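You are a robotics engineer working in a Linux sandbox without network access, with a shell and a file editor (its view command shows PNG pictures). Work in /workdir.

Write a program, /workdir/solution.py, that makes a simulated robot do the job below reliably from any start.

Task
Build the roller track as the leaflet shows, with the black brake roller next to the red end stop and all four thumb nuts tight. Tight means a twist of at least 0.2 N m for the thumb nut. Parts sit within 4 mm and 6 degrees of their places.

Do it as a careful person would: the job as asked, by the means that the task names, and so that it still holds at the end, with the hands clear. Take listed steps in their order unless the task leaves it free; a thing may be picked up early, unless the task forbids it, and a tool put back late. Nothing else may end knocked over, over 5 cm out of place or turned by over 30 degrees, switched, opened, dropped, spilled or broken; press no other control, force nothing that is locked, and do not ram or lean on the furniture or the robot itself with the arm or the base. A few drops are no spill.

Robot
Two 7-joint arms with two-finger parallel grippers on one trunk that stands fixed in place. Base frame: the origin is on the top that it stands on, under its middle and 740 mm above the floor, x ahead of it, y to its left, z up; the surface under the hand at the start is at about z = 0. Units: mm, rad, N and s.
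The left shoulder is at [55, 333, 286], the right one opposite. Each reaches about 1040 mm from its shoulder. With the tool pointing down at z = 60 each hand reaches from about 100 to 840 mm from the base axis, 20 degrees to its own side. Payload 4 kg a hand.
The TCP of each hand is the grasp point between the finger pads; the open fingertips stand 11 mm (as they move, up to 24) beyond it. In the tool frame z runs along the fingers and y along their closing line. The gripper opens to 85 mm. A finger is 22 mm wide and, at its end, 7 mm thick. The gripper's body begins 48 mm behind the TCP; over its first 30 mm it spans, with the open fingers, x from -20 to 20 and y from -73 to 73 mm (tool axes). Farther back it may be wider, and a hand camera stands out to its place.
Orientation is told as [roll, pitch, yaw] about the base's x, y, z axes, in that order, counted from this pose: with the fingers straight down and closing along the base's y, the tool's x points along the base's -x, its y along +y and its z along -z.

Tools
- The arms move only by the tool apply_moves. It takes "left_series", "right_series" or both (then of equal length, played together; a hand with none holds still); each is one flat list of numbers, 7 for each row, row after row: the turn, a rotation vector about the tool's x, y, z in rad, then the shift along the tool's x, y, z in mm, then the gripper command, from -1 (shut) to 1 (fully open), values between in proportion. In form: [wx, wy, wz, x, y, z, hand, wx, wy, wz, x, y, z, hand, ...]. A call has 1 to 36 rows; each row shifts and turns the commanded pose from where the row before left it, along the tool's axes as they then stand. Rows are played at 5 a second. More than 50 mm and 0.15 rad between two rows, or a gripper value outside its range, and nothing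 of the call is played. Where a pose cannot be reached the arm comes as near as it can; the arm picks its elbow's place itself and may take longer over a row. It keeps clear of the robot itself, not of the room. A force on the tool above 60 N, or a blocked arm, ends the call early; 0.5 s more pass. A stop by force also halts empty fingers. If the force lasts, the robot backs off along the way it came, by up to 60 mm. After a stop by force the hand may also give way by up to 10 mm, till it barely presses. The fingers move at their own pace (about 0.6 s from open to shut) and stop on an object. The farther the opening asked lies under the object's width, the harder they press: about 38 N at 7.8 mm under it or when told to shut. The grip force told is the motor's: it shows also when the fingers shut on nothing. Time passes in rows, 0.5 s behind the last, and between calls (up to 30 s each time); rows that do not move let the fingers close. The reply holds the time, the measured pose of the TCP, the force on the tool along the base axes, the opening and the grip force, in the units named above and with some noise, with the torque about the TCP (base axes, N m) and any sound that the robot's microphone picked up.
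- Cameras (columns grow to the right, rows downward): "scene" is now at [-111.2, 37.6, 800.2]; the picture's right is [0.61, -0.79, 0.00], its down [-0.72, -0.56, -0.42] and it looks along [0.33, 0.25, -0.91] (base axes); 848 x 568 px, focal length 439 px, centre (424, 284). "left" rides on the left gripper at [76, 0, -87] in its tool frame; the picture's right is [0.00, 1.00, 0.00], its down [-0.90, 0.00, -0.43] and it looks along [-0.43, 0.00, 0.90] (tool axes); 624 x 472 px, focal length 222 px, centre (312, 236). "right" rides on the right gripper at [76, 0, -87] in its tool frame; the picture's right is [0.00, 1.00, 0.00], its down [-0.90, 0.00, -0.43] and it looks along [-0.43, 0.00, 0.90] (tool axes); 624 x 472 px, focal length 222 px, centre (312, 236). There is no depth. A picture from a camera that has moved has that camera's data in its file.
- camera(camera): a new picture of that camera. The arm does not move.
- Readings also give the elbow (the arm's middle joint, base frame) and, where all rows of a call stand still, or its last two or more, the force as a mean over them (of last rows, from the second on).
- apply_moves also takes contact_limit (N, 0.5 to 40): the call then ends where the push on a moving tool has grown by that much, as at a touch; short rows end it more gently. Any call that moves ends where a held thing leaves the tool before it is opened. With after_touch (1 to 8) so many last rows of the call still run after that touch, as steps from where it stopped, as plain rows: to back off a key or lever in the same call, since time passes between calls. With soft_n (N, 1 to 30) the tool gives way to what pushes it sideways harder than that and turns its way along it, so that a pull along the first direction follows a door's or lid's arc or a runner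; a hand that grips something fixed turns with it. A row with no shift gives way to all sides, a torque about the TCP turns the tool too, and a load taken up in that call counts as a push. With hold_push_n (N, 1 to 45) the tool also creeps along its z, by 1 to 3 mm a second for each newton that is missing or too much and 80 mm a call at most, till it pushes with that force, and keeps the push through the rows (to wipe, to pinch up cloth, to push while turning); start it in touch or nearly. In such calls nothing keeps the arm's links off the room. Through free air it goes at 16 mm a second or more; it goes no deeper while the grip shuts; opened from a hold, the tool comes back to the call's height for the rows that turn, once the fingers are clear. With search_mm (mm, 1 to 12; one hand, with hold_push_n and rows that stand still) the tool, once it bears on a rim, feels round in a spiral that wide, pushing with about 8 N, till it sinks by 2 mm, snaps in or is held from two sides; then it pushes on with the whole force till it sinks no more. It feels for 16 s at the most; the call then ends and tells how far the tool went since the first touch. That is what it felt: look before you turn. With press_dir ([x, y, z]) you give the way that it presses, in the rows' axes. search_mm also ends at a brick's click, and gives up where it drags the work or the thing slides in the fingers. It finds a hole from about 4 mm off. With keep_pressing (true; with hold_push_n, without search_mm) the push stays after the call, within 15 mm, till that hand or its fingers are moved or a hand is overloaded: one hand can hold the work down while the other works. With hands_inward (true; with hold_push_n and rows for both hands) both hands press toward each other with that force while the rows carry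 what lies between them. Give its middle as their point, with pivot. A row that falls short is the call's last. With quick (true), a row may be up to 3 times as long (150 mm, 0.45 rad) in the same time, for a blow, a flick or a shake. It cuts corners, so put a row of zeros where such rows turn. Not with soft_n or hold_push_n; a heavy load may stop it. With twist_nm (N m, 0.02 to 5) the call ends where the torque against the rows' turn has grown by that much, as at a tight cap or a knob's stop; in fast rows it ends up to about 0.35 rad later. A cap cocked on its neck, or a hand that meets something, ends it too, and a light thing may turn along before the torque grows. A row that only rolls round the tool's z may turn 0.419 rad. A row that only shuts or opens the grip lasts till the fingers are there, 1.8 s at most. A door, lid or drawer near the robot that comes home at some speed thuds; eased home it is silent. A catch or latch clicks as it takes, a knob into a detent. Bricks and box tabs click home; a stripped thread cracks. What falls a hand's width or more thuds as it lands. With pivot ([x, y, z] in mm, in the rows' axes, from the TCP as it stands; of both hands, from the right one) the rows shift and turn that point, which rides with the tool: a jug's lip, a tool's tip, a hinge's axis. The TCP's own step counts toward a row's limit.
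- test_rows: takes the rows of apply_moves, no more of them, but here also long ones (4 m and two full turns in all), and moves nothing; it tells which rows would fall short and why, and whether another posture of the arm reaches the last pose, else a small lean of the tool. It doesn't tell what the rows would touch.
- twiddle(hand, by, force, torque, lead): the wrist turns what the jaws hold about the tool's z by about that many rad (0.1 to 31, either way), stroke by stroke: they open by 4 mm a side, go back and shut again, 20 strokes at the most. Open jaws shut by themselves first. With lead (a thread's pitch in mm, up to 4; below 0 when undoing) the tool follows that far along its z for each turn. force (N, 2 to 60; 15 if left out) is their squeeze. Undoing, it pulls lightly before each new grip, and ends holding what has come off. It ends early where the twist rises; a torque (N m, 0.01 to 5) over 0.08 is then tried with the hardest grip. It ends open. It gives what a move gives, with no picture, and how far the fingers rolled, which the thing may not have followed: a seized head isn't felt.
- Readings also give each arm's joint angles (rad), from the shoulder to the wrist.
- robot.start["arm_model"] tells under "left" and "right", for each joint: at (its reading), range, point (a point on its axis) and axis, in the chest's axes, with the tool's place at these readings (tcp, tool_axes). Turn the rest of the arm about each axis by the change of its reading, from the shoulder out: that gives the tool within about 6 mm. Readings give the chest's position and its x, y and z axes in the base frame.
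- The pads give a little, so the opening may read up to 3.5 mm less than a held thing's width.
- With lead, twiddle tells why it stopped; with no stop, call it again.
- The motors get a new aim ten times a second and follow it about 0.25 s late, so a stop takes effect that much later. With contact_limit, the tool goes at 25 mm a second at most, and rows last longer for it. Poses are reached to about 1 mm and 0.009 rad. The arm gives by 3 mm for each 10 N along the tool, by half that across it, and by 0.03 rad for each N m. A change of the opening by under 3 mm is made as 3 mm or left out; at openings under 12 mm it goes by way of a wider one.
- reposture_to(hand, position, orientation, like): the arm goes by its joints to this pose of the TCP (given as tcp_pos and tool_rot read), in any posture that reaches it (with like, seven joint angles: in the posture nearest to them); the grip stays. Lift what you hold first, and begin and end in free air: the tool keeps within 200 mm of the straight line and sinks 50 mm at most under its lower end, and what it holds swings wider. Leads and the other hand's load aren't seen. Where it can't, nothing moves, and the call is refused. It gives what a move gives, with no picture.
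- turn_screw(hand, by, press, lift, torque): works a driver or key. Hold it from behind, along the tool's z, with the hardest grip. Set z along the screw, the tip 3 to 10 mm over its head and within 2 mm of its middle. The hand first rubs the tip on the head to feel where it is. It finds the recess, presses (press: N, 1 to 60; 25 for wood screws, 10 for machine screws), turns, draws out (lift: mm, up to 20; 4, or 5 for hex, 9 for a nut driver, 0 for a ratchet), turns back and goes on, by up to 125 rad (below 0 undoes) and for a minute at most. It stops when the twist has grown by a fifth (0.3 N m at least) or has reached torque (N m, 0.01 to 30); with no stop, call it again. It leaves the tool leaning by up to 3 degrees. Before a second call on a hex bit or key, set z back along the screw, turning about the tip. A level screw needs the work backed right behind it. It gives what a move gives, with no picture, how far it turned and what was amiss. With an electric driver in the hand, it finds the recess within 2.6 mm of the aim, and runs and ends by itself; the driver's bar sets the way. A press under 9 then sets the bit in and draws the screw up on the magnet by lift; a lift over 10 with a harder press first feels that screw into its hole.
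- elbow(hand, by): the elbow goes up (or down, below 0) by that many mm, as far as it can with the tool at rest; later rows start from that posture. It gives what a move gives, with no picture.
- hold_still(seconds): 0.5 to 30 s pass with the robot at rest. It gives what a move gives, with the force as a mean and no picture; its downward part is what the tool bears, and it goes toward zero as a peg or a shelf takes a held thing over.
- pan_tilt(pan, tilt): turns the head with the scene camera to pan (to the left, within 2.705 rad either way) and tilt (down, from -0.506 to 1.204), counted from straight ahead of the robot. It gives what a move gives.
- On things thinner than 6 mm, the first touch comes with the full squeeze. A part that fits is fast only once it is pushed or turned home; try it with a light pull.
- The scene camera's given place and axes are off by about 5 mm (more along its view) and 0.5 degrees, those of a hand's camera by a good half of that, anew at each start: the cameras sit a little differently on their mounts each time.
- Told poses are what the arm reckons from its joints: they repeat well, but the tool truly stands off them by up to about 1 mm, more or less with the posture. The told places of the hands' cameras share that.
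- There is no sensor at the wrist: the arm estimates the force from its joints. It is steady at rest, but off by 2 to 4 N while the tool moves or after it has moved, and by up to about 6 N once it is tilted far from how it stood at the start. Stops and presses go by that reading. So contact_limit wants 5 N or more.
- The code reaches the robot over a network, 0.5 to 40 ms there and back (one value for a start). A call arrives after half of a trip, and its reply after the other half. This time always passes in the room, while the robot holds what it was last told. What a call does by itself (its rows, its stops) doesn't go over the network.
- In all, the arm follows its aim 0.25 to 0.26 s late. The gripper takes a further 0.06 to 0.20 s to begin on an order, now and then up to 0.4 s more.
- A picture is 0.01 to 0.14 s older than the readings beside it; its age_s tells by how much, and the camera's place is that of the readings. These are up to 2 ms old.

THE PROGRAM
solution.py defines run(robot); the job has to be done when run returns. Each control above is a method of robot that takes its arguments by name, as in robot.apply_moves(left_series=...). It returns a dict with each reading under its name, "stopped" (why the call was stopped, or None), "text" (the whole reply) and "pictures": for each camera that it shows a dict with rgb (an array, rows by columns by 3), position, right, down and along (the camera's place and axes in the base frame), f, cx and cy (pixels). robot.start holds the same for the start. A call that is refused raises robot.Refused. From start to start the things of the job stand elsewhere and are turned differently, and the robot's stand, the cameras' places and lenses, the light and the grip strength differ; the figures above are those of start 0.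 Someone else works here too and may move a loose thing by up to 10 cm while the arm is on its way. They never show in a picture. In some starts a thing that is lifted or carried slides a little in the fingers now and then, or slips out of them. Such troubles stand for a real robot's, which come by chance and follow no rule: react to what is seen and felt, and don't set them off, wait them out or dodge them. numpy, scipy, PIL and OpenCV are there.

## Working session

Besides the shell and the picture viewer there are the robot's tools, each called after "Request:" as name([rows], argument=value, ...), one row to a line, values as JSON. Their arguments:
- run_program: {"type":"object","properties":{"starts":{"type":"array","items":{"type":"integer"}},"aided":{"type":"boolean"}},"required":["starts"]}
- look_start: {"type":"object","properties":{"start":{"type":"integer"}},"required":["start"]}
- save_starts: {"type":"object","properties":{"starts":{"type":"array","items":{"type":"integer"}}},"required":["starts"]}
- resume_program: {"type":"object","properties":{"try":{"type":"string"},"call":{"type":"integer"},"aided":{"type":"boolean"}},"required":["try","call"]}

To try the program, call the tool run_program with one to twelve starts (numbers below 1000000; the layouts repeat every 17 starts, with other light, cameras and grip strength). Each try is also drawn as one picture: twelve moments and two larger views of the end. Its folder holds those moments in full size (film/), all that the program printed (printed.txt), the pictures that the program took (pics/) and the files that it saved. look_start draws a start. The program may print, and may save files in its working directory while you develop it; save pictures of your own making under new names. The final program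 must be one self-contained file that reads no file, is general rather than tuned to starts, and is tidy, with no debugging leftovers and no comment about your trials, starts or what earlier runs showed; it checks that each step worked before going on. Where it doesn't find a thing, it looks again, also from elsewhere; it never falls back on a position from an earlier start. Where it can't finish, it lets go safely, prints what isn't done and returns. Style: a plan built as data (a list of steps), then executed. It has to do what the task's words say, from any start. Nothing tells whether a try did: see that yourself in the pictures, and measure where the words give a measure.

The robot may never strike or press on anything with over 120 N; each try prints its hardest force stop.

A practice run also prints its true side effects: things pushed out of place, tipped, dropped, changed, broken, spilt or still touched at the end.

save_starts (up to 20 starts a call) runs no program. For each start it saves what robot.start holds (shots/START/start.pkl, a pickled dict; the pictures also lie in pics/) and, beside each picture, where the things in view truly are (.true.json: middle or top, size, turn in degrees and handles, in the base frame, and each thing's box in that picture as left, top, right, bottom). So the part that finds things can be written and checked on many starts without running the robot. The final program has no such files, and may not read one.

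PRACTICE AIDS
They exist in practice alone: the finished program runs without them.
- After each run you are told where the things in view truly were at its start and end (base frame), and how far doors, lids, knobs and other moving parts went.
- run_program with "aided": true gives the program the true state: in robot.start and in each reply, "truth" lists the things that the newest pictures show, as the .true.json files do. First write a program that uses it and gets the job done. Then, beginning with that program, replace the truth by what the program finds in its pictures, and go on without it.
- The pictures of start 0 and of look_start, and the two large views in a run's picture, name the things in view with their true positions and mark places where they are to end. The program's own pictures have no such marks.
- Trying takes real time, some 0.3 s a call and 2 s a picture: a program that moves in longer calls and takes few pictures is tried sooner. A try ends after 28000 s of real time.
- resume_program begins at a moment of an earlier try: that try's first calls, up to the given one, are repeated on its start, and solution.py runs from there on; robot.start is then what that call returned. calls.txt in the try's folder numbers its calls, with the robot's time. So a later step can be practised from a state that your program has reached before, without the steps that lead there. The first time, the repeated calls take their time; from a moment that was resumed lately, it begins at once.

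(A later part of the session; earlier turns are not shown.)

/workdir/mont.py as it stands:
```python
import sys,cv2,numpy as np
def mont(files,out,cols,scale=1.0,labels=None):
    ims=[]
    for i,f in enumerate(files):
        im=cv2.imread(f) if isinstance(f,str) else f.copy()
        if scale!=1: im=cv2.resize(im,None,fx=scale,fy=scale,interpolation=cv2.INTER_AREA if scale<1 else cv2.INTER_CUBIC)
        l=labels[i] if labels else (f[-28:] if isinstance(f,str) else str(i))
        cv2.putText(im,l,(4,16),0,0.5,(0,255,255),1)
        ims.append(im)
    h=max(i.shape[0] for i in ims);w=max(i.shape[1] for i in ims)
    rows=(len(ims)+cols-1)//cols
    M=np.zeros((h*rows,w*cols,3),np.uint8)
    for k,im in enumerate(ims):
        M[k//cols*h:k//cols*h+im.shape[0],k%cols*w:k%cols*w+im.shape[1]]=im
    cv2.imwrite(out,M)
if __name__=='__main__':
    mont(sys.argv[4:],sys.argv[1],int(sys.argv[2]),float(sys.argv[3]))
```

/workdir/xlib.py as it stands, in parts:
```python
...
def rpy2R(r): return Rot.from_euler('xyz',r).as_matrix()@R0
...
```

View /workdir/v/a.png

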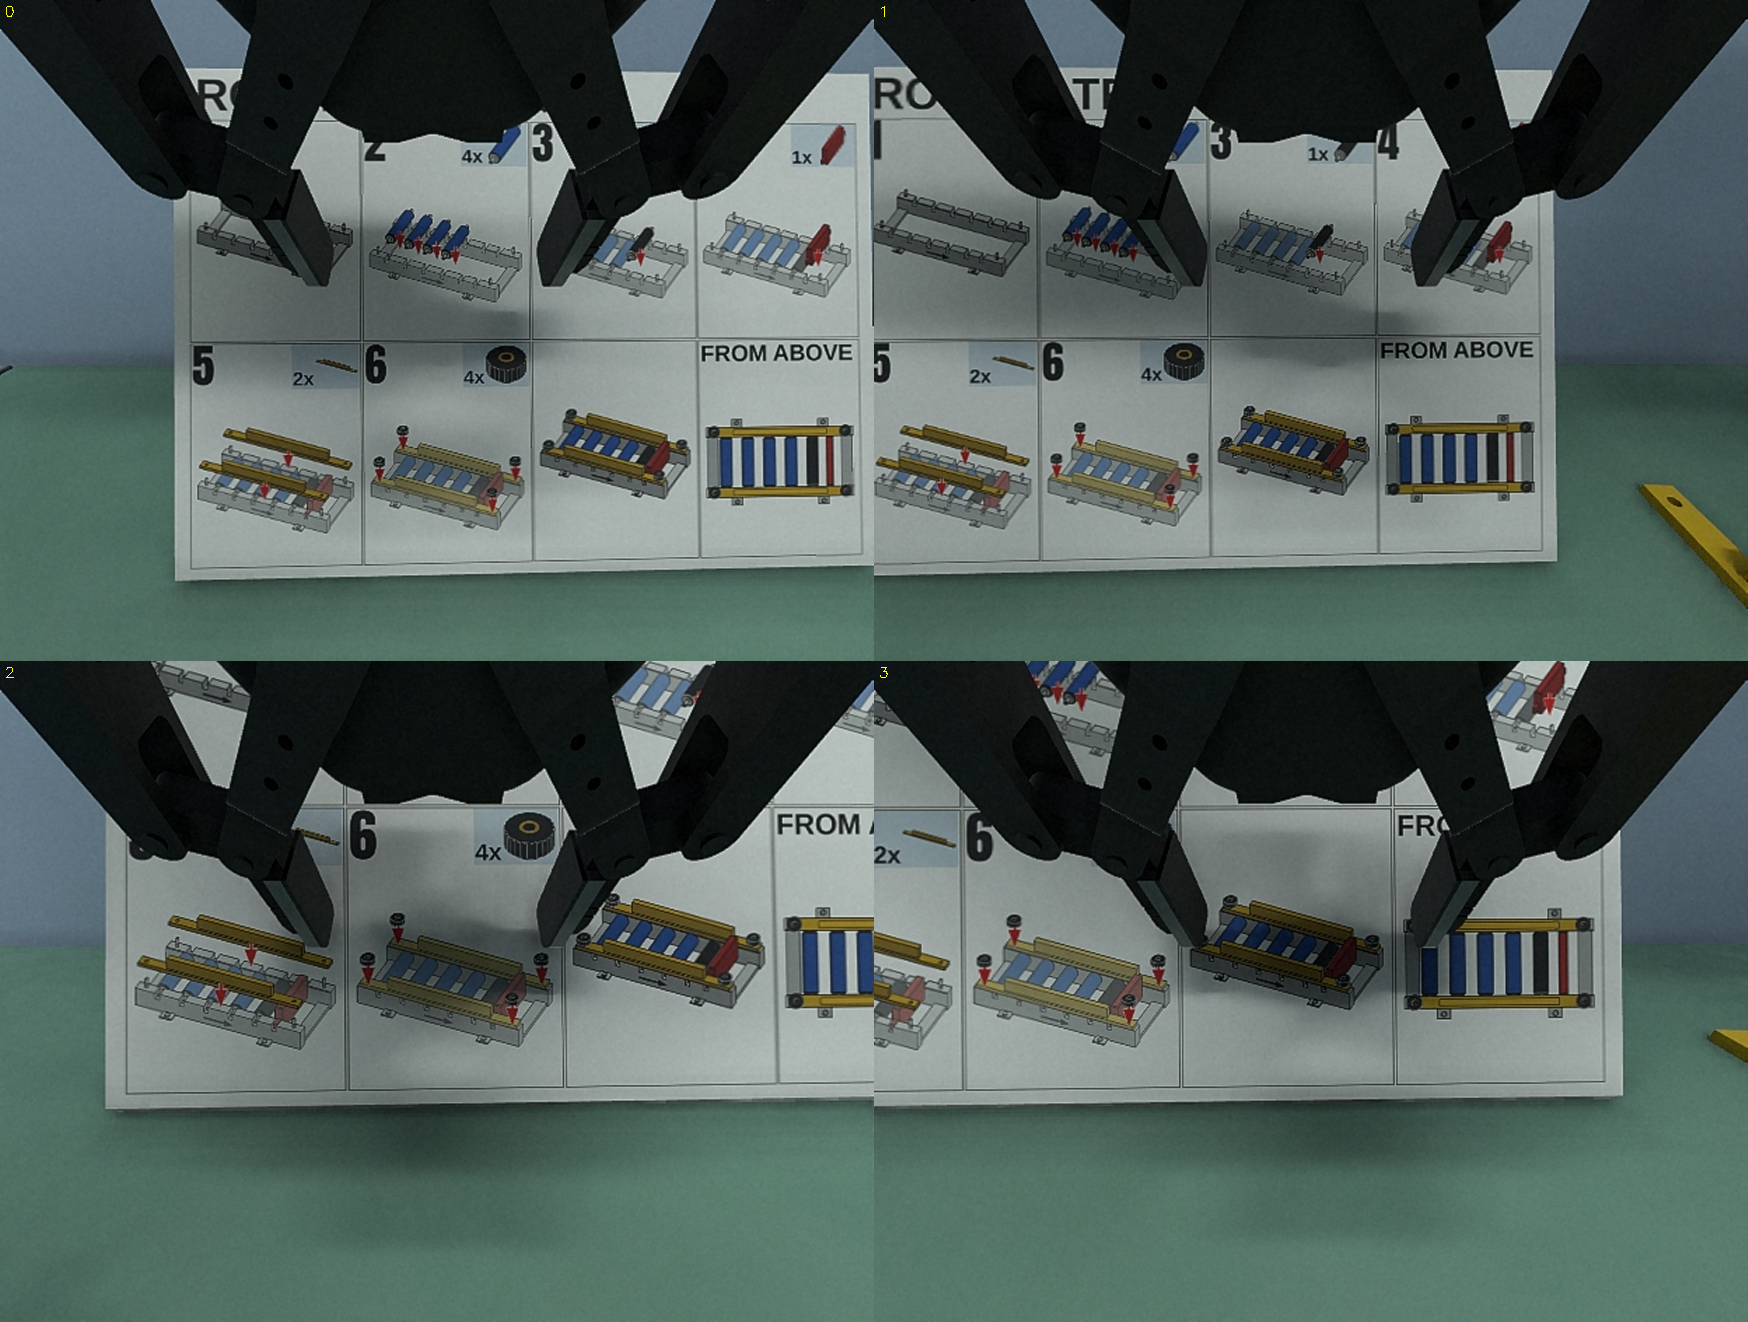

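View /workdir/v/b.png

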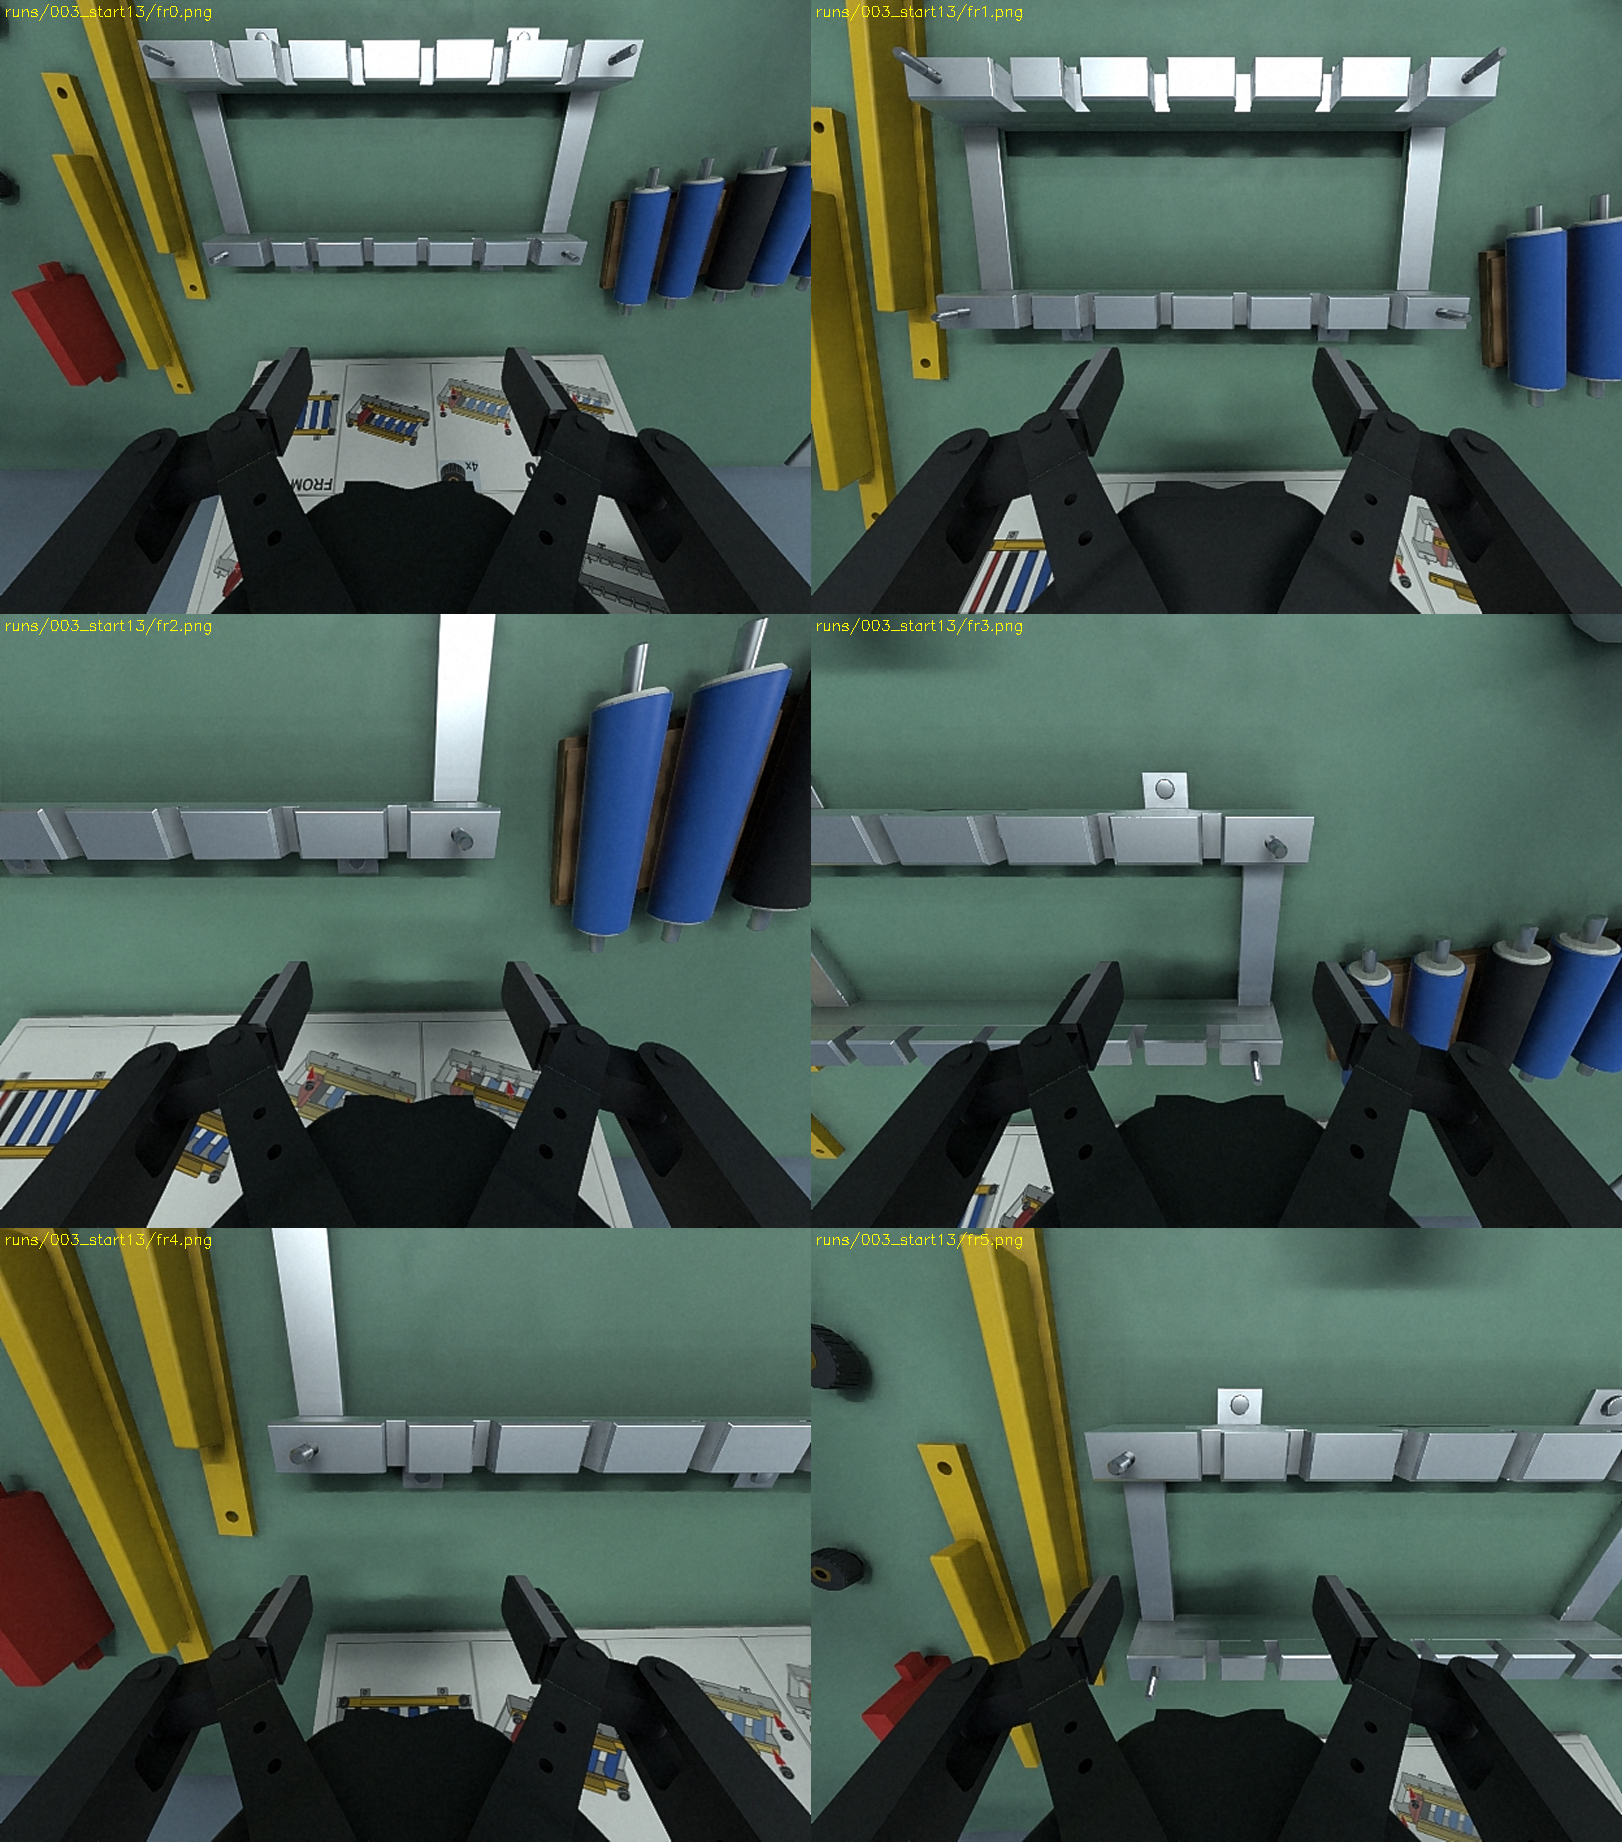

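View /workdir/v/c.png

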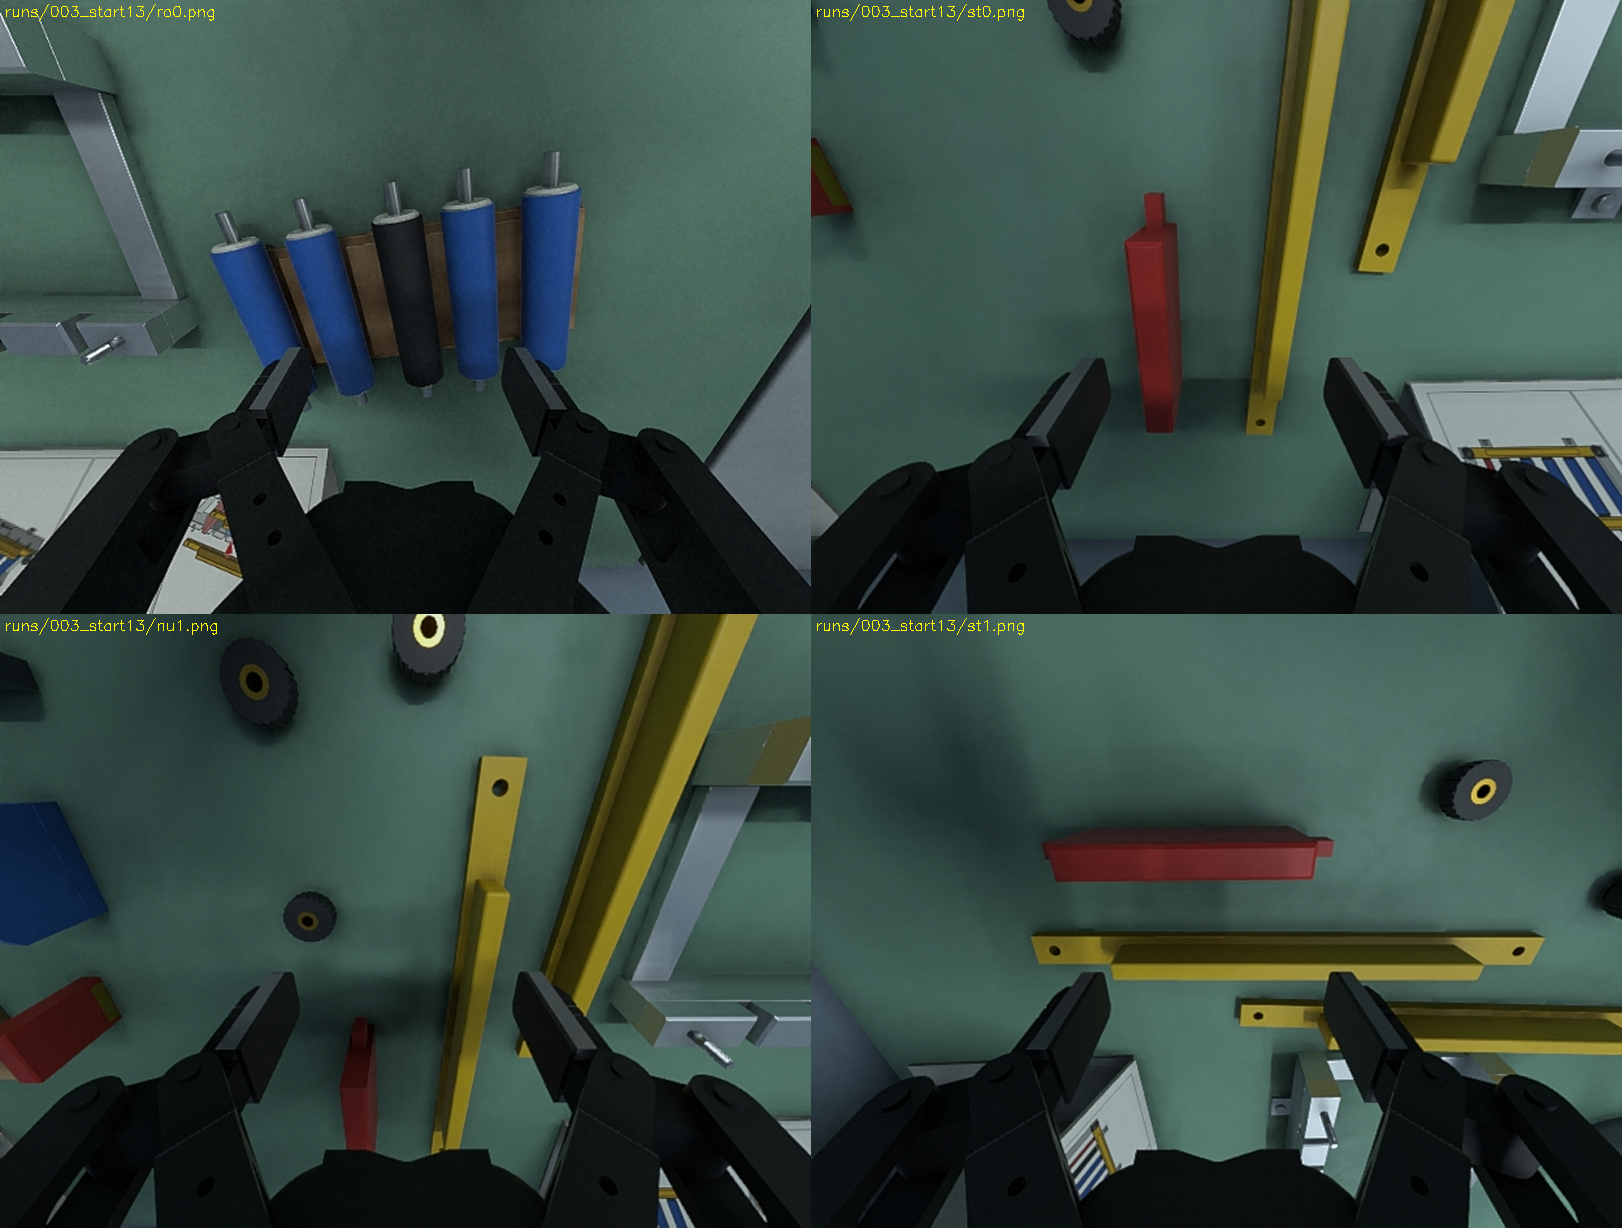

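```bash
cd /workdir; cat > geo.py <<'E'
import numpy as np, cv2, pickle
from xlib import *
def L(f): return pickle.load(open(f,'rb'))
def proj(c,P):
    d=np.asarray(P,float)-c['position']
    z=d@c['along']
    return np.stack([c['cx']+c['f']*(d@c['right'])/z,c['cy']+c['f']*(d@c['down'])/z],-1)
def ray(c,uv):
    uv=np.asarray(uv,float)
    return (uv[...,:1]-c['cx'])/c['f']*c['right']+(uv[...,1:]-c['cy'])/c['f']*c['down']+c['along']
def onz(c,uv,z):
    r=ray(c,uv); return c['position']+r*((z-c['position'][2])/r[...,2:])
def tri(obs):
    A=np.zeros((3,3));b=np.zeros(3)
    for c,uv in obs:
        r=ray(c,uv);r=r/np.linalg.norm(r);M=np.eye(3)-np.outer(r,r);A+=M;b+=M@c['position']
    P=np.linalg.solve(A,b)
    return P,[np.round(proj(c,P)-uv,1) for c,uv in obs]
def crop(c,box,s=4,grid=20):
    x0,y0,x1,y1=box
    im=cv2.resize(c['rgb'][y0:y1,x0:x1,::-1],None,fx=s,fy=s,interpolation=cv2.INTER_CUBIC)
    for x in range(-(-x0//grid)*grid,x1,grid):
        cv2.line(im,(int((x-x0)*s),0),(int((x-x0)*s),8),(0,255,255));cv2.putText(im,str(x),(int((x-x0)*s)-12,20),0,0.4,(0,255,255))
    for y in range(-(-y0//grid)*grid,y1,grid):
        cv2.line(im,(0,int((y-y0)*s)),(8,int((y-y0)*s)),(0,255,255));cv2.putText(im,str(y),(10,int((y-y0)*s)+4),0,0.4,(0,255,255))
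    return im
E
python3 - <<'E'
from geo import *
for s in range(17):
    st=L(f'shots/{s}/start.pkl')
    o=[]
    for h in('left','right'):
        c=st['pictures'][h];R=rpy2R(st[h+'_tool_rot'])
        o+=[np.round(R.T@(c['position']-st[h+'_tcp_pos']),1),np.round(R.T@c['along'],3),c['f']]
    print(s,*o,np.round(st['pictures']['scene']['position']))
c=L('runs/003_start13/fr0.pkl');print(c['text'],c['truth'])
E
```

```text
0 [ 76.4   0.4 -86.6] [-0.431  0.001  0.902] 221.6 [ 77.2   0.5 -86.5] [-0.432  0.002  0.902] 221.6 [-111.   38.  800.]
1 [ 76.9   0.5 -86.3] [-0.431 -0.003  0.902] 221.6 [ 77.4   0.6 -86.6] [-0.43  -0.003  0.903] 221.6 [-96.  -9. 803.]
2 [ 76.8  -0.4 -85.8] [-0.43   0.     0.903] 221.6 [ 76.8  -1.7 -86.4] [-0.43  -0.     0.902] 221.6 [-112.   34.  798.]
3 [ 76.1   0.5 -86.6] [-0.43  -0.     0.903] 221.6 [ 76.2   0.9 -86.6] [-0.429 -0.001  0.903] 221.6 [-104.   13.  797.]
4 [ 76.1   0.4 -86.2] [-0.431  0.002  0.902] 221.6 [ 77.    1.2 -86.7] [-0.432  0.001  0.902] 221.6 [-104.   43.  808.]
5 [ 77.    0.  -86.3] [-0.431 -0.001  0.902] 221.6 [ 77.3  -0.8 -86.6] [-0.43  -0.     0.903] 221.6 [-114.   34.  797.]
6 [ 76.7   0.  -86.2] [-0.429  0.001  0.903] 221.6 [ 77.5   0.1 -86.4] [-0.43   0.     0.903] 221.6 [-99.  34. 808.]
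7 [ 76.9   0.1 -86.2] [-0.43  -0.001  0.903] 221.6 [ 77.7  -0.6 -86.6] [-0.431  0.     0.902] 221.6 [-102.   15.  799.]
8 [ 75.9  -0.2 -86.6] [-0.43   0.     0.903] 221.6 [ 75.4   0.3 -86.6] [-0.43  -0.001  0.903] 221.6 [-104.   28.  801.]
9 [ 76.5  -0.4 -86.1] [-0.431  0.001  0.902] 221.6 [ 75.9  -0.7 -86.7] [-0.43   0.     0.903] 221.6 [-103.    4.  797.]
10 [ 76.1  -0.3 -86.5] [-0.431  0.001  0.902] 221.6 [ 75.5  -0.5 -86.7] [-0.431  0.001  0.903] 221.6 [-102.   13.  798.]
11 [ 76.3  -0.2 -86.3] [-0.43   0.001  0.903] 221.6 [ 77.   -0.8 -86.6] [-0.43  -0.     0.903] 221.6 [-93.   6. 805.]
12 [ 76.4  -0.4 -86.4] [-0.431 -0.     0.903] 221.6 [ 75.3  -0.8 -86.3] [-0.431  0.001  0.903] 221.6 [-118.   56.  808.]
13 [ 76.2   0.5 -86.4] [-0.429  0.     0.903] 221.6 [ 76.6   1.  -86.5] [-0.429  0.001  0.903] 221.6 [-100.    4.  798.]
14 [ 75.8  -0.1 -86.4] [-0.429 -0.     0.903] 221.6 [ 75.4  -0.8 -86.5] [-0.431  0.001  0.903] 221.6 [-90.   2. 808.]
15 [ 76.8   0.5 -86.2] [-0.43   0.001  0.903] 221.6 [ 77.5  -0.2 -86.4] [-0.431  0.001  0.902] 221.6 [-92.  -7. 806.]
16 [ 76.    0.6 -86. ] [-0.431  0.001  0.902] 221.6 [ 76.1   1.5 -86.7] [-0.43   0.001  0.903] 221.6 [-90. -10. 808.]
taken [{'name': 'track roller', 'centre': [296.0, 423.0, 22.0], 'size': [28.0, 28.0, 144.0], 'yaw': 99.0, 'tilt': 90, 'foot_top_z': [5.0, 38.0]}, {'name': 'track roller', 'centre': [303.0, 380.0, 22.0], 'size': [28.0, 28.0, 144.0], 'yaw': 99.0, 'tilt': 90, 'foot_top_z': [5.0, 38.0]}, {'name': 'track roller', 'centre': [317.0, 295.0, 22.0], 'size': [28.0, 28.0, 144.0], 'yaw': 99.0, 'tilt': 90, 'foot_top_z': [5.0, 38.0]}, {'name': 'track roller', 'centre': [324.0, 253.0, 22.0], 'size': [28.0, 28.0, 144.0], 'yaw': 99.0, 'tilt': 90, 'foot_top_z': [5.0, 38.0]}, {'name': 'brake roller', 'centre': [309.0,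 343.0, 22.0], 'size': [28.0, 28.0, 144.0], 'yaw': 99.0, 'tilt': 90, 'foot_top_z': [5.0, 38.0]}, {'name': 'end stop', 'centre': [410.0, -323.0, 26.0], 'size': [16.0, 144.0, 52.0], 'yaw': -91.0, 'tilt': 0, 'foot_top_z': [0.0, 52.0]}, {'name': 'guide rail', 'centre': [217.0, -187.0, 16.0], 'size': [330.0, 21.0, 32.0], 'yaw': -4.0, 'tilt': 0, 'foot_top_z': [0.0, 32.0]}, {'name': 'guide rail', 'centre': [351.0, -252.0, 16.0], 'size': [330.0, 21.0, 32.0], 'yaw': -2.0, 'tilt': 0, 'foot_top_z': [0.0, 32.0]}, {'name': 'thumb nut', 'centre': [12.0, -216.0, 8.0], 'size': [27.0, 27.0, 16.0], 'yaw': -61.0, 'tilt': 0, 'foot_top_z': [0.0, 16.0]}, {'name': 'thumb nut', 'centre': [145.0, -283.0, 8.0], 'size': [27.0, 27.0, 16.0], 'yaw': 163.0, 'tilt': 0, 'foot_top_z': [0.0, 16.0]}, {'name': 'thumb nut', 'centre': [161.0, -351.0, 8.0], 'size': [27.0, 27.0, 16.0], 'yaw': 99.0, 'tilt': 0, 'foot_top_z': [0.0, 16.0]}, {'name': 'thumb nut', 'centre': [265.0, -345.0, 8.0], 'size': [27.0, 27.0, 16.0], 'yaw': 106.0, 'tilt': 0, 'foot_top_z': [0.0, 16.0]}, {'name': 'leaflet', 'centre': [559.0, 61.0, 133.0], 'size': [420.0, 193.0, 265.0], 'yaw': -89.0, 'tilt': 0, 'foot_top_z': [0.0, 265.0]}, {'name': 'network card', 'centre': [330.0, -500.0, 26.0], 'size': [12.0, 36.0, 52.0], 'yaw': -90.0, 'tilt': 0, 'foot_top_z': [0.0, 52.0]}, {'name': 'roll guide', 'centre': [235.0, -475.0, 27.0], 'size': [16.0, 60.0, 54.0], 'yaw': -90.0, 'tilt': 0, 'foot_top_z': [0.0, 54.0]}, {'name': 'roller rest', 'centre': [310.0, 340.0, 6.0], 'size': [216.0, 90.0, 12.0], 'yaw': -81.0, 'tilt': 0, 'foot_top_z': [0.0, 12.0]}]
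```

Request:
look_start(start=13)

```text
time_s: 0.0
left_tcp_pos: [468.0, 275.9, 319.7]
left_tool_rot: [0.0, 0.0, 0.002]
left_contact_force: [0.0, 0.0, 0.0]
left_torque: [0.0, 0.0, 0.0]
left_width: 85.1
left_finger_force: 0.0
left_joint angles: [-0.595, 0.443, -1.101, 1.501, 0.396, 1.44, 2.621]
left_elbow: [199.9, 436.1, 668.0]
right_tcp_pos: [450.2, -93.8, 285.3]
right_tool_rot: [0.0, 0.0, 0.0]
right_contact_force: [0.0, 0.0, 0.0]
right_torque: [0.0, 0.0, 0.0]
right_width: 85.1
right_finger_force: 0.1
right_joint angles: [0.192, 0.424, -0.531, 1.452, 0.216, 1.323, 2.405]
right_elbow: [228.9, -304.1, 671.0]
chest position: [0.3, 0.0, 286.1]
chest axes: [[1.0, 0.0004, 0.0], [-0.0004, 1.0, 0.0], [0.0, 0.0, 1.0]]
head pan, tilt: [0.075, 1.168]
pictures: runs/004_start13/pics/000_scene.png, runs/004_start13/pics/000_right.png, runs/004_start13/pics/000_left.png
```

```bash
cd /workdir; cat > m1.py <<'E'
from geo import *
from scipy.optimize import least_squares
R='runs/003_start13/'
C=[L(R+f'fr{i}.pkl') for i in range(6)]
off=[(0,0),(811,0),(0,614),(811,614),(0,1228),(811,1228)]
O={'noL':{0:(139,41),1:(905,58),5:(1085,1433)},'noR':{0:(643,40),1:(1499,57),3:(1314,817)},
'niL':{0:(148,80),1:(911,96),5:(1093,1478)},'niR':{0:(635,79),1:(1497,97),3:(1308,862)},
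'fiL':{0:(202,243),1:(936,297),4:(268,1427),5:(1128,1656)},'fiR':{0:(587,241),1:(1469,297),2:(499,812),3:(1282,1039)},
'foL':{0:(209,265),1:(939,328),4:(277,1471),5:(1130,1678)},'foR':{0:(583,264),1:(1466,328),2:(494,857),3:(1280,1063)},
'snL':{0:(146,49),1:(897,51),5:(1114,1467)},'snR':{0:(632,49),1:(1503,51),3:(1280,851)},
'sfL':{0:(214,260),1:(935,317),4:(297,1457),5:(1151,1694)},'sfR':{0:(576,259),1:(1467,317),2:(465,843),3:(1259,1081)},
'hole':{0:(193,287),1:(925,362),4:(232,1516)},'hole2':{0:(62,92),1:(818,127),5:(944,1467)}}
def cam(c,x):
    B=np.stack([c['right'],c['down'],c['along']],1)
    B2=B@Rot.from_rotvec(x[3:6]).as_matrix()
    return dict(c,position=c['position']+B@x[:3],right=B2[:,0],down=B2[:,1],along=B2[:,2],f=c['f']*(1+x[6]))
def obs(k,x): return [(cam(C[i],x),(np.array(p)-off[i]+.5)/1.3) for i,p in O[k].items()]
def res(x):
    r=[]
    for k in O:
        o=obs(k,x);P,_=tri(o);r+=[proj(c,P)-uv for c,uv in o]
    return np.concatenate(r+[x/np.array([4,4,6,.006,.006,.006,.05])*.5])
s=least_squares(res,np.zeros(7));print(s.x,np.std(s.fun))
for k in O: print(k,np.round(tri(obs(k,s.x))[0],1))
E
python3 m1.py
python3 - <<'E'
from geo import *
from mont import mont
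R='runs/003_start13/'
mont([crop(L(R+'fr2.pkl'),(260,130,400,210),6),crop(L(R+'fr4.pkl'),(190,130,330,210),6),crop(L(R+'fr5.pkl'),(230,310,370,390),6),crop(L(R+'fr3.pkl'),(240,300,380,380),6)],'v/a.png',2,1)
E
```

```text
[ 2.59847054e-01  9.02687104e-01 -6.95995622e+00 -1.46326554e-02
  1.75165415e-03 -9.61781678e-04  2.36992133e-03] 0.5613765085760449
noL [ 177.8 -147.5   38.4]
noR [177.5 192.4  38.7]
niL [ 198.2 -148.1   38.7]
niR [198.3 193.6  39. ]
fiL [ 315.  -147.2   39.8]
fiR [314.4 192.7  38.7]
foL [ 334.8 -147.4   40.4]
foR [334.4 192.8  40.8]
snL [ 187.9 -129.8   59.8]
snR [188.  174.4  59.9]
sfL [ 324.2 -129.1   59.7]
sfR [323.8 174.6  60.5]
hole [ 369.6 -193.9    8.6]
hole2 [ 200.4 -245.1    6.6]
```

View /workdir/v/a.png

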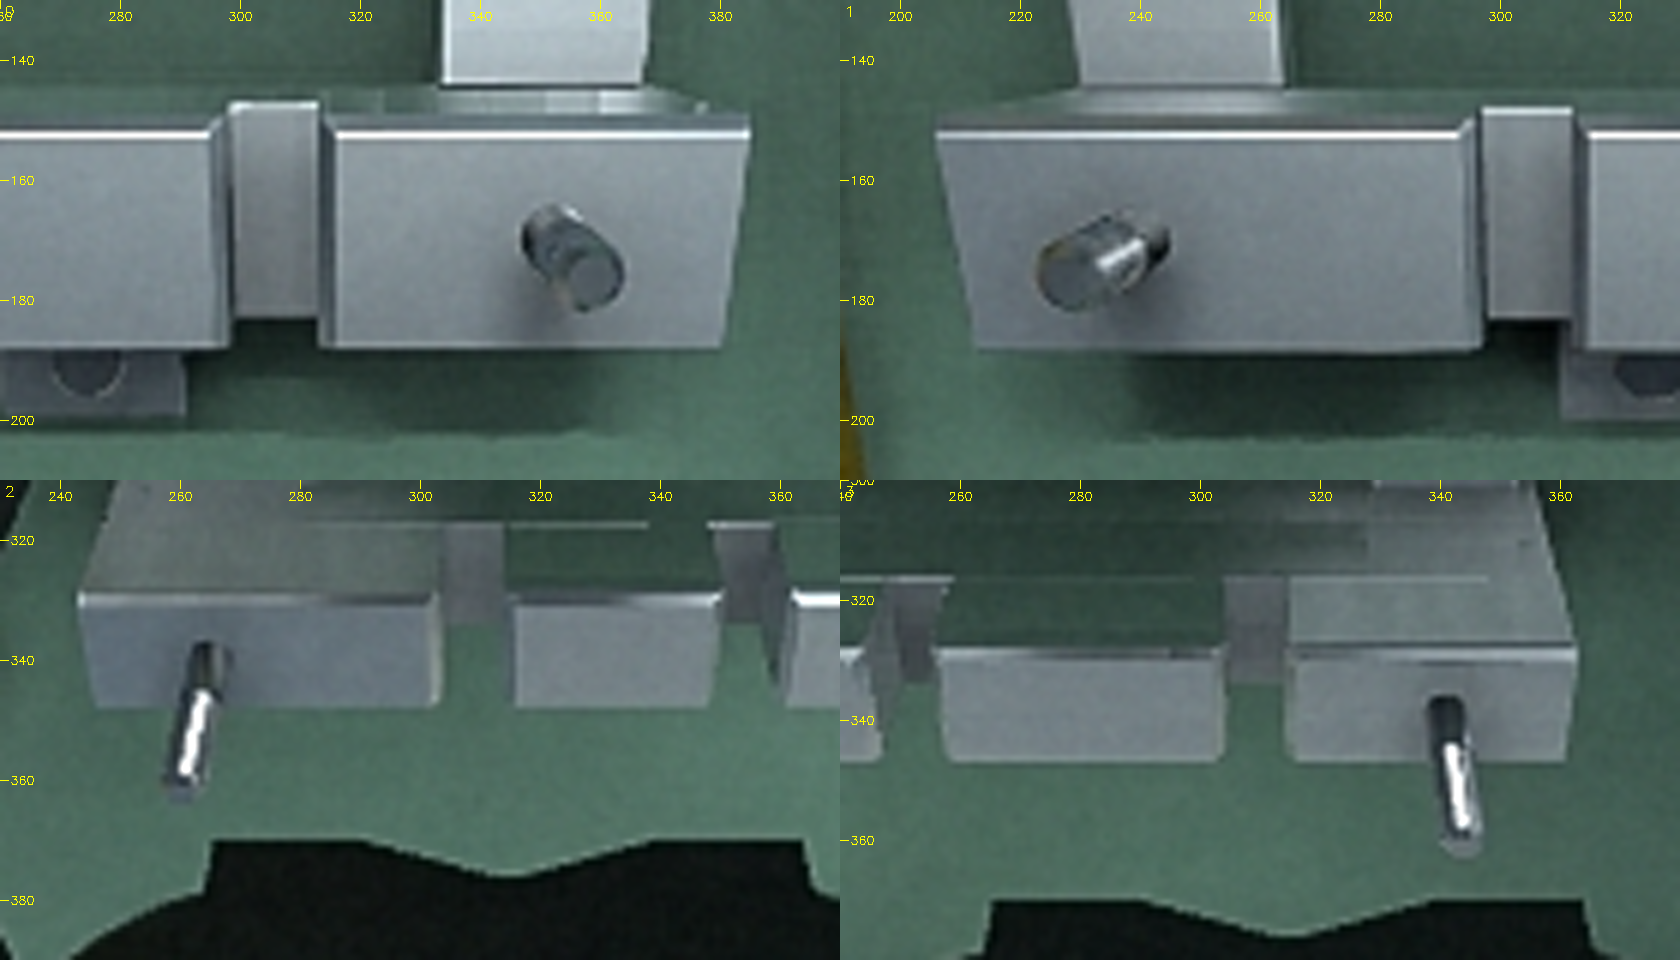

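```bash
cd /workdir; cat >> geo.py <<'E'
def cam(c,x):
    B=np.stack([c['right'],c['down'],c['along']],1)
    B2=B@Rot.from_rotvec(x[3:6]).as_matrix()
    return dict(c,position=c['position']+B@x[:3],right=B2[:,0],down=B2[:,1],along=B2[:,2])
def plane(c,o,u,v,ur,vr,s=4,g=10):
    U,V=np.meshgrid(np.arange(ur[0],ur[1],1/s),np.arange(vr[0],vr[1],1/s))
    P=np.array(o,float)+U[...,None]*np.array(u,float)+V[...,None]*np.array(v,float)
    uv=(proj(c,P)-.5).astype(np.float32)
    im=cv2.remap(np.ascontiguousarray(c['rgb'][...,::-1]),uv[...,0],uv[...,1],cv2.INTER_CUBIC)
    for x in range(-(-ur[0]//g)*g,ur[1],g):
        X=int((x-ur[0])*s);cv2.line(im,(X,0),(X,6),(0,255,255))
        if x%(2*g)==0: cv2.putText(im,str(x),(X-12,18),0,0.4,(0,255,255))
    for y in range(-(-vr[0]//g)*g,vr[1],g):
        Y=int((y-vr[0])*s);cv2.line(im,(0,Y),(6,Y),(0,255,255));cv2.putText(im,str(y),(8,Y+4),0,0.4,(0,255,255))
    return im
E
python3 - <<'E'
from geo import *
R='runs/003_start13/'
x=np.array([.26,.9,-7,-.0146,.0018,-.001])
ims=[plane(cam(L(R+'fr1.pkl'),x),[188,22.6,40],[0,1,0],[1,0,0],(-200,200),(-20,20)),
plane(cam(L(R+'fr1.pkl'),x),[324,22.6,40],[0,1,0],[1,0,0],(-200,200),(-20,20)),
plane(cam(L(R+'fr5.pkl'),x),[314.5,22.6,0],[0,1,0],[0,0,-1],(-200,200),(-50,5)),
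plane(cam(L(R+'fr5.pkl'),x),[324.3,22.6,0],[0,1,0],[0,0,-1],(-200,200),(-75,-30)),
plane(cam(L(R+'fr5.pkl'),x),[351,-252,8],[1,-.035,0],[.035,1,0],(-200,200),(-25,25)),
plane(cam(L(R+'fr4.pkl'),x),[217,-187,8],[1,-.07,0],[.07,1,0],(-200,200),(-25,25)),
plane(cam(L(R+'fr2.pkl'),x),[324,253,22],[.988,.156,0],[-.156,.988,0],(-200,200),(-25,25)),
]
cv2.imwrite('v/a.png',np.vstack(ims))
E
```

```text
(no output)
```

View /workdir/v/a.png

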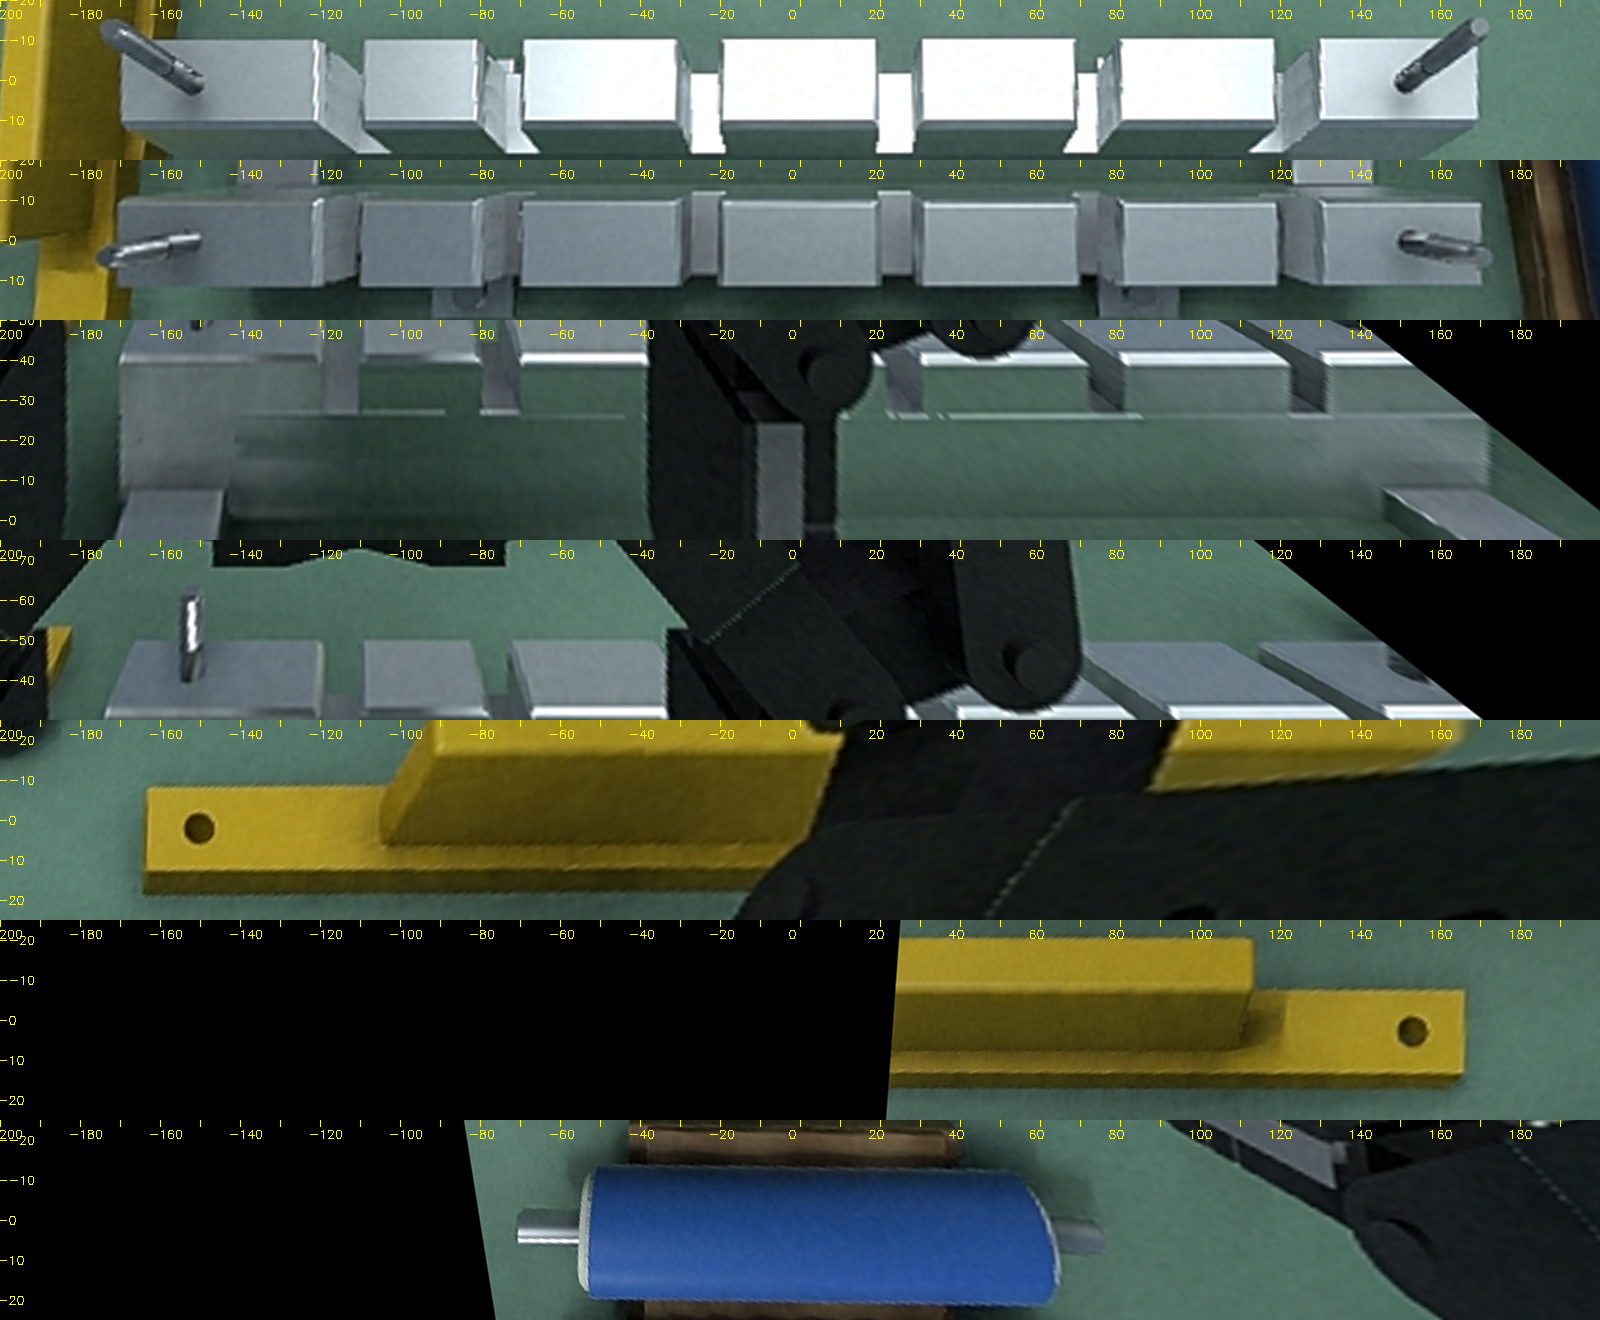

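```bash
cd /workdir; cat > cs.py <<'E'
from geo import *
import json
np.set_printoptions(precision=2,suppress=True,linewidth=200)
rows={}
for s in range(17):
    st=L(f'shots/{s}/start.pkl')
    for k,c in st['pictures'].items():
        im=cv2.GaussianBlur(c['rgb'].astype(np.float32),(0,0),.8)+4
        lg=np.log(im);a=lg[...,0]-lg[...,1];b=lg[...,2]-lg[...,1]
        m=(a<-.17)&(a>-.7)&(b<-.02)&(b>-.45)&(im[...,1]>40)
        ref=np.median(lg[m],0)
        rows.setdefault('mat',[]).append([ref[0]-ref[1],ref[2]-ref[1],np.exp(ref[1]),m.mean(),a[m].std(),b[m].std()])
        for t in json.load(open(f'shots/{s}/pics/000_{k}.true.json'))['things']:
            if 'box' not in t or k=='scene': continue
            x0,y0,x1,y1=t['box'];p=np.array(t['centre'])
            if t['name']=='thumb nut': p=p+[9,0,8]
            u,v=proj(c,p).astype(int)
            if 0<=u<im.shape[1] and 0<=v<260:
                d=lg[v,u]-ref;rows.setdefault(t['name'],[]).append([d[0]-d[1],d[2]-d[1],d[1]])
for k,v in rows.items(): print(k,len(v),*[np.percentile(v,p,0) for p in(0,10,50,90,100)],sep='  ')
E
python3 cs.py
python3 - <<'E'
from geo import *
from mont import mont
ims=[];lab=[]
for s in (0,2,5,6,9,11,12,14):
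    for h in ('left','right'):
        ims.append(cv2.imread(f'shots/{s}/pics/000_{h}.png'));lab.append(f'{s}{h}')
mont(ims,'v/a.png',4,.7,lab)
E
```

```text
mat  51  [-0.36 -0.17 80.86  0.02  0.02  0.01]  [-0.34 -0.16 90.87  0.26  0.02  0.01]  [ -0.29  -0.12 111.77   0.35   0.02   0.02]  [ -0.26  -0.07 129.16   0.44   0.03   0.02]  [ -0.22  -0.02 159.9    0.49   0.04   0.03]
end stop  17  [ 1.19 -0.08 -1.57]  [ 1.25 -0.07 -1.33]  [ 1.37 -0.02 -1.18]  [ 1.43  0.07 -0.77]  [ 1.44  0.09 -0.68]
guide rail  47  [ 0.41 -1.51 -0.81]  [ 0.43 -1.43 -0.51]  [ 0.44 -1.16  0.06]  [ 0.46 -0.84  0.33]  [ 0.51 -0.7   0.39]
thumb nut  55  [-0.02 -0.56 -1.58]  [ 0.03 -0.15 -1.02]  [ 0.22  0.09 -0.76]  [ 0.32  0.15 -0.27]  [0.43 0.16 0.5 ]
network card  8  [ 1.15 -0.05 -1.17]  [ 1.19 -0.04 -1.16]  [ 1.3  -0.01 -1.  ]  [ 1.35  0.06 -0.8 ]  [ 1.37  0.06 -0.79]
roll guide  14  [-0.55  0.61 -1.03]  [-0.47  0.64 -0.69]  [-0.35  0.67 -0.58]  [-0.21  0.7  -0.25]  [-0.15  0.71 -0.23]
track roller  62  [-0.44  0.47 -1.25]  [-0.39  0.6  -0.69]  [-0.25  0.69 -0.32]  [-0.08  0.75 -0.16]  [0.06 0.83 0.02]
brake roller  15  [ 0.19  0.13 -1.57]  [ 0.2   0.15 -1.35]  [ 0.22  0.17 -1.06]  [ 0.24  0.21 -0.91]  [ 0.26  0.23 -0.83]
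roller rest  14  [ 0.19 -0.07 -2.37]  [ 0.2   0.07 -2.03]  [ 0.23  0.16 -1.26]  [ 0.42  0.19 -1.02]  [ 0.57  0.2  -0.94]
yellow route label  3  [ 0.22  0.18 -0.05]  [ 0.22  0.18 -0.05]  [ 0.23  0.18 -0.01]  [0.26 0.19 0.14]  [0.26 0.2  0.18]
leaflet  4  [0.25 0.09 0.31]  [0.25 0.09 0.35]  [0.26 0.09 0.45]  [0.26 0.09 0.51]  [0.26 0.09 0.54]
purple route label  1  [ 0.21  0.19 -0.01]  [ 0.21  0.19 -0.01]  [ 0.21  0.19 -0.01]  [ 0.21  0.19 -0.01]  [ 0.21  0.19 -0.01]
narrow label roll  1  [0.25 0.13 0.6 ]  [0.25 0.13 0.6 ]  [0.25 0.13 0.6 ]  [0.25 0.13 0.6 ]  [0.25 0.13 0.6 ]
peel bar  2  [-0.01  0.14 -1.37]  [ 0.01  0.15 -1.26]  [ 0.07  0.18 -0.81]  [ 0.13  0.21 -0.36]  [ 0.15  0.21 -0.25]
```

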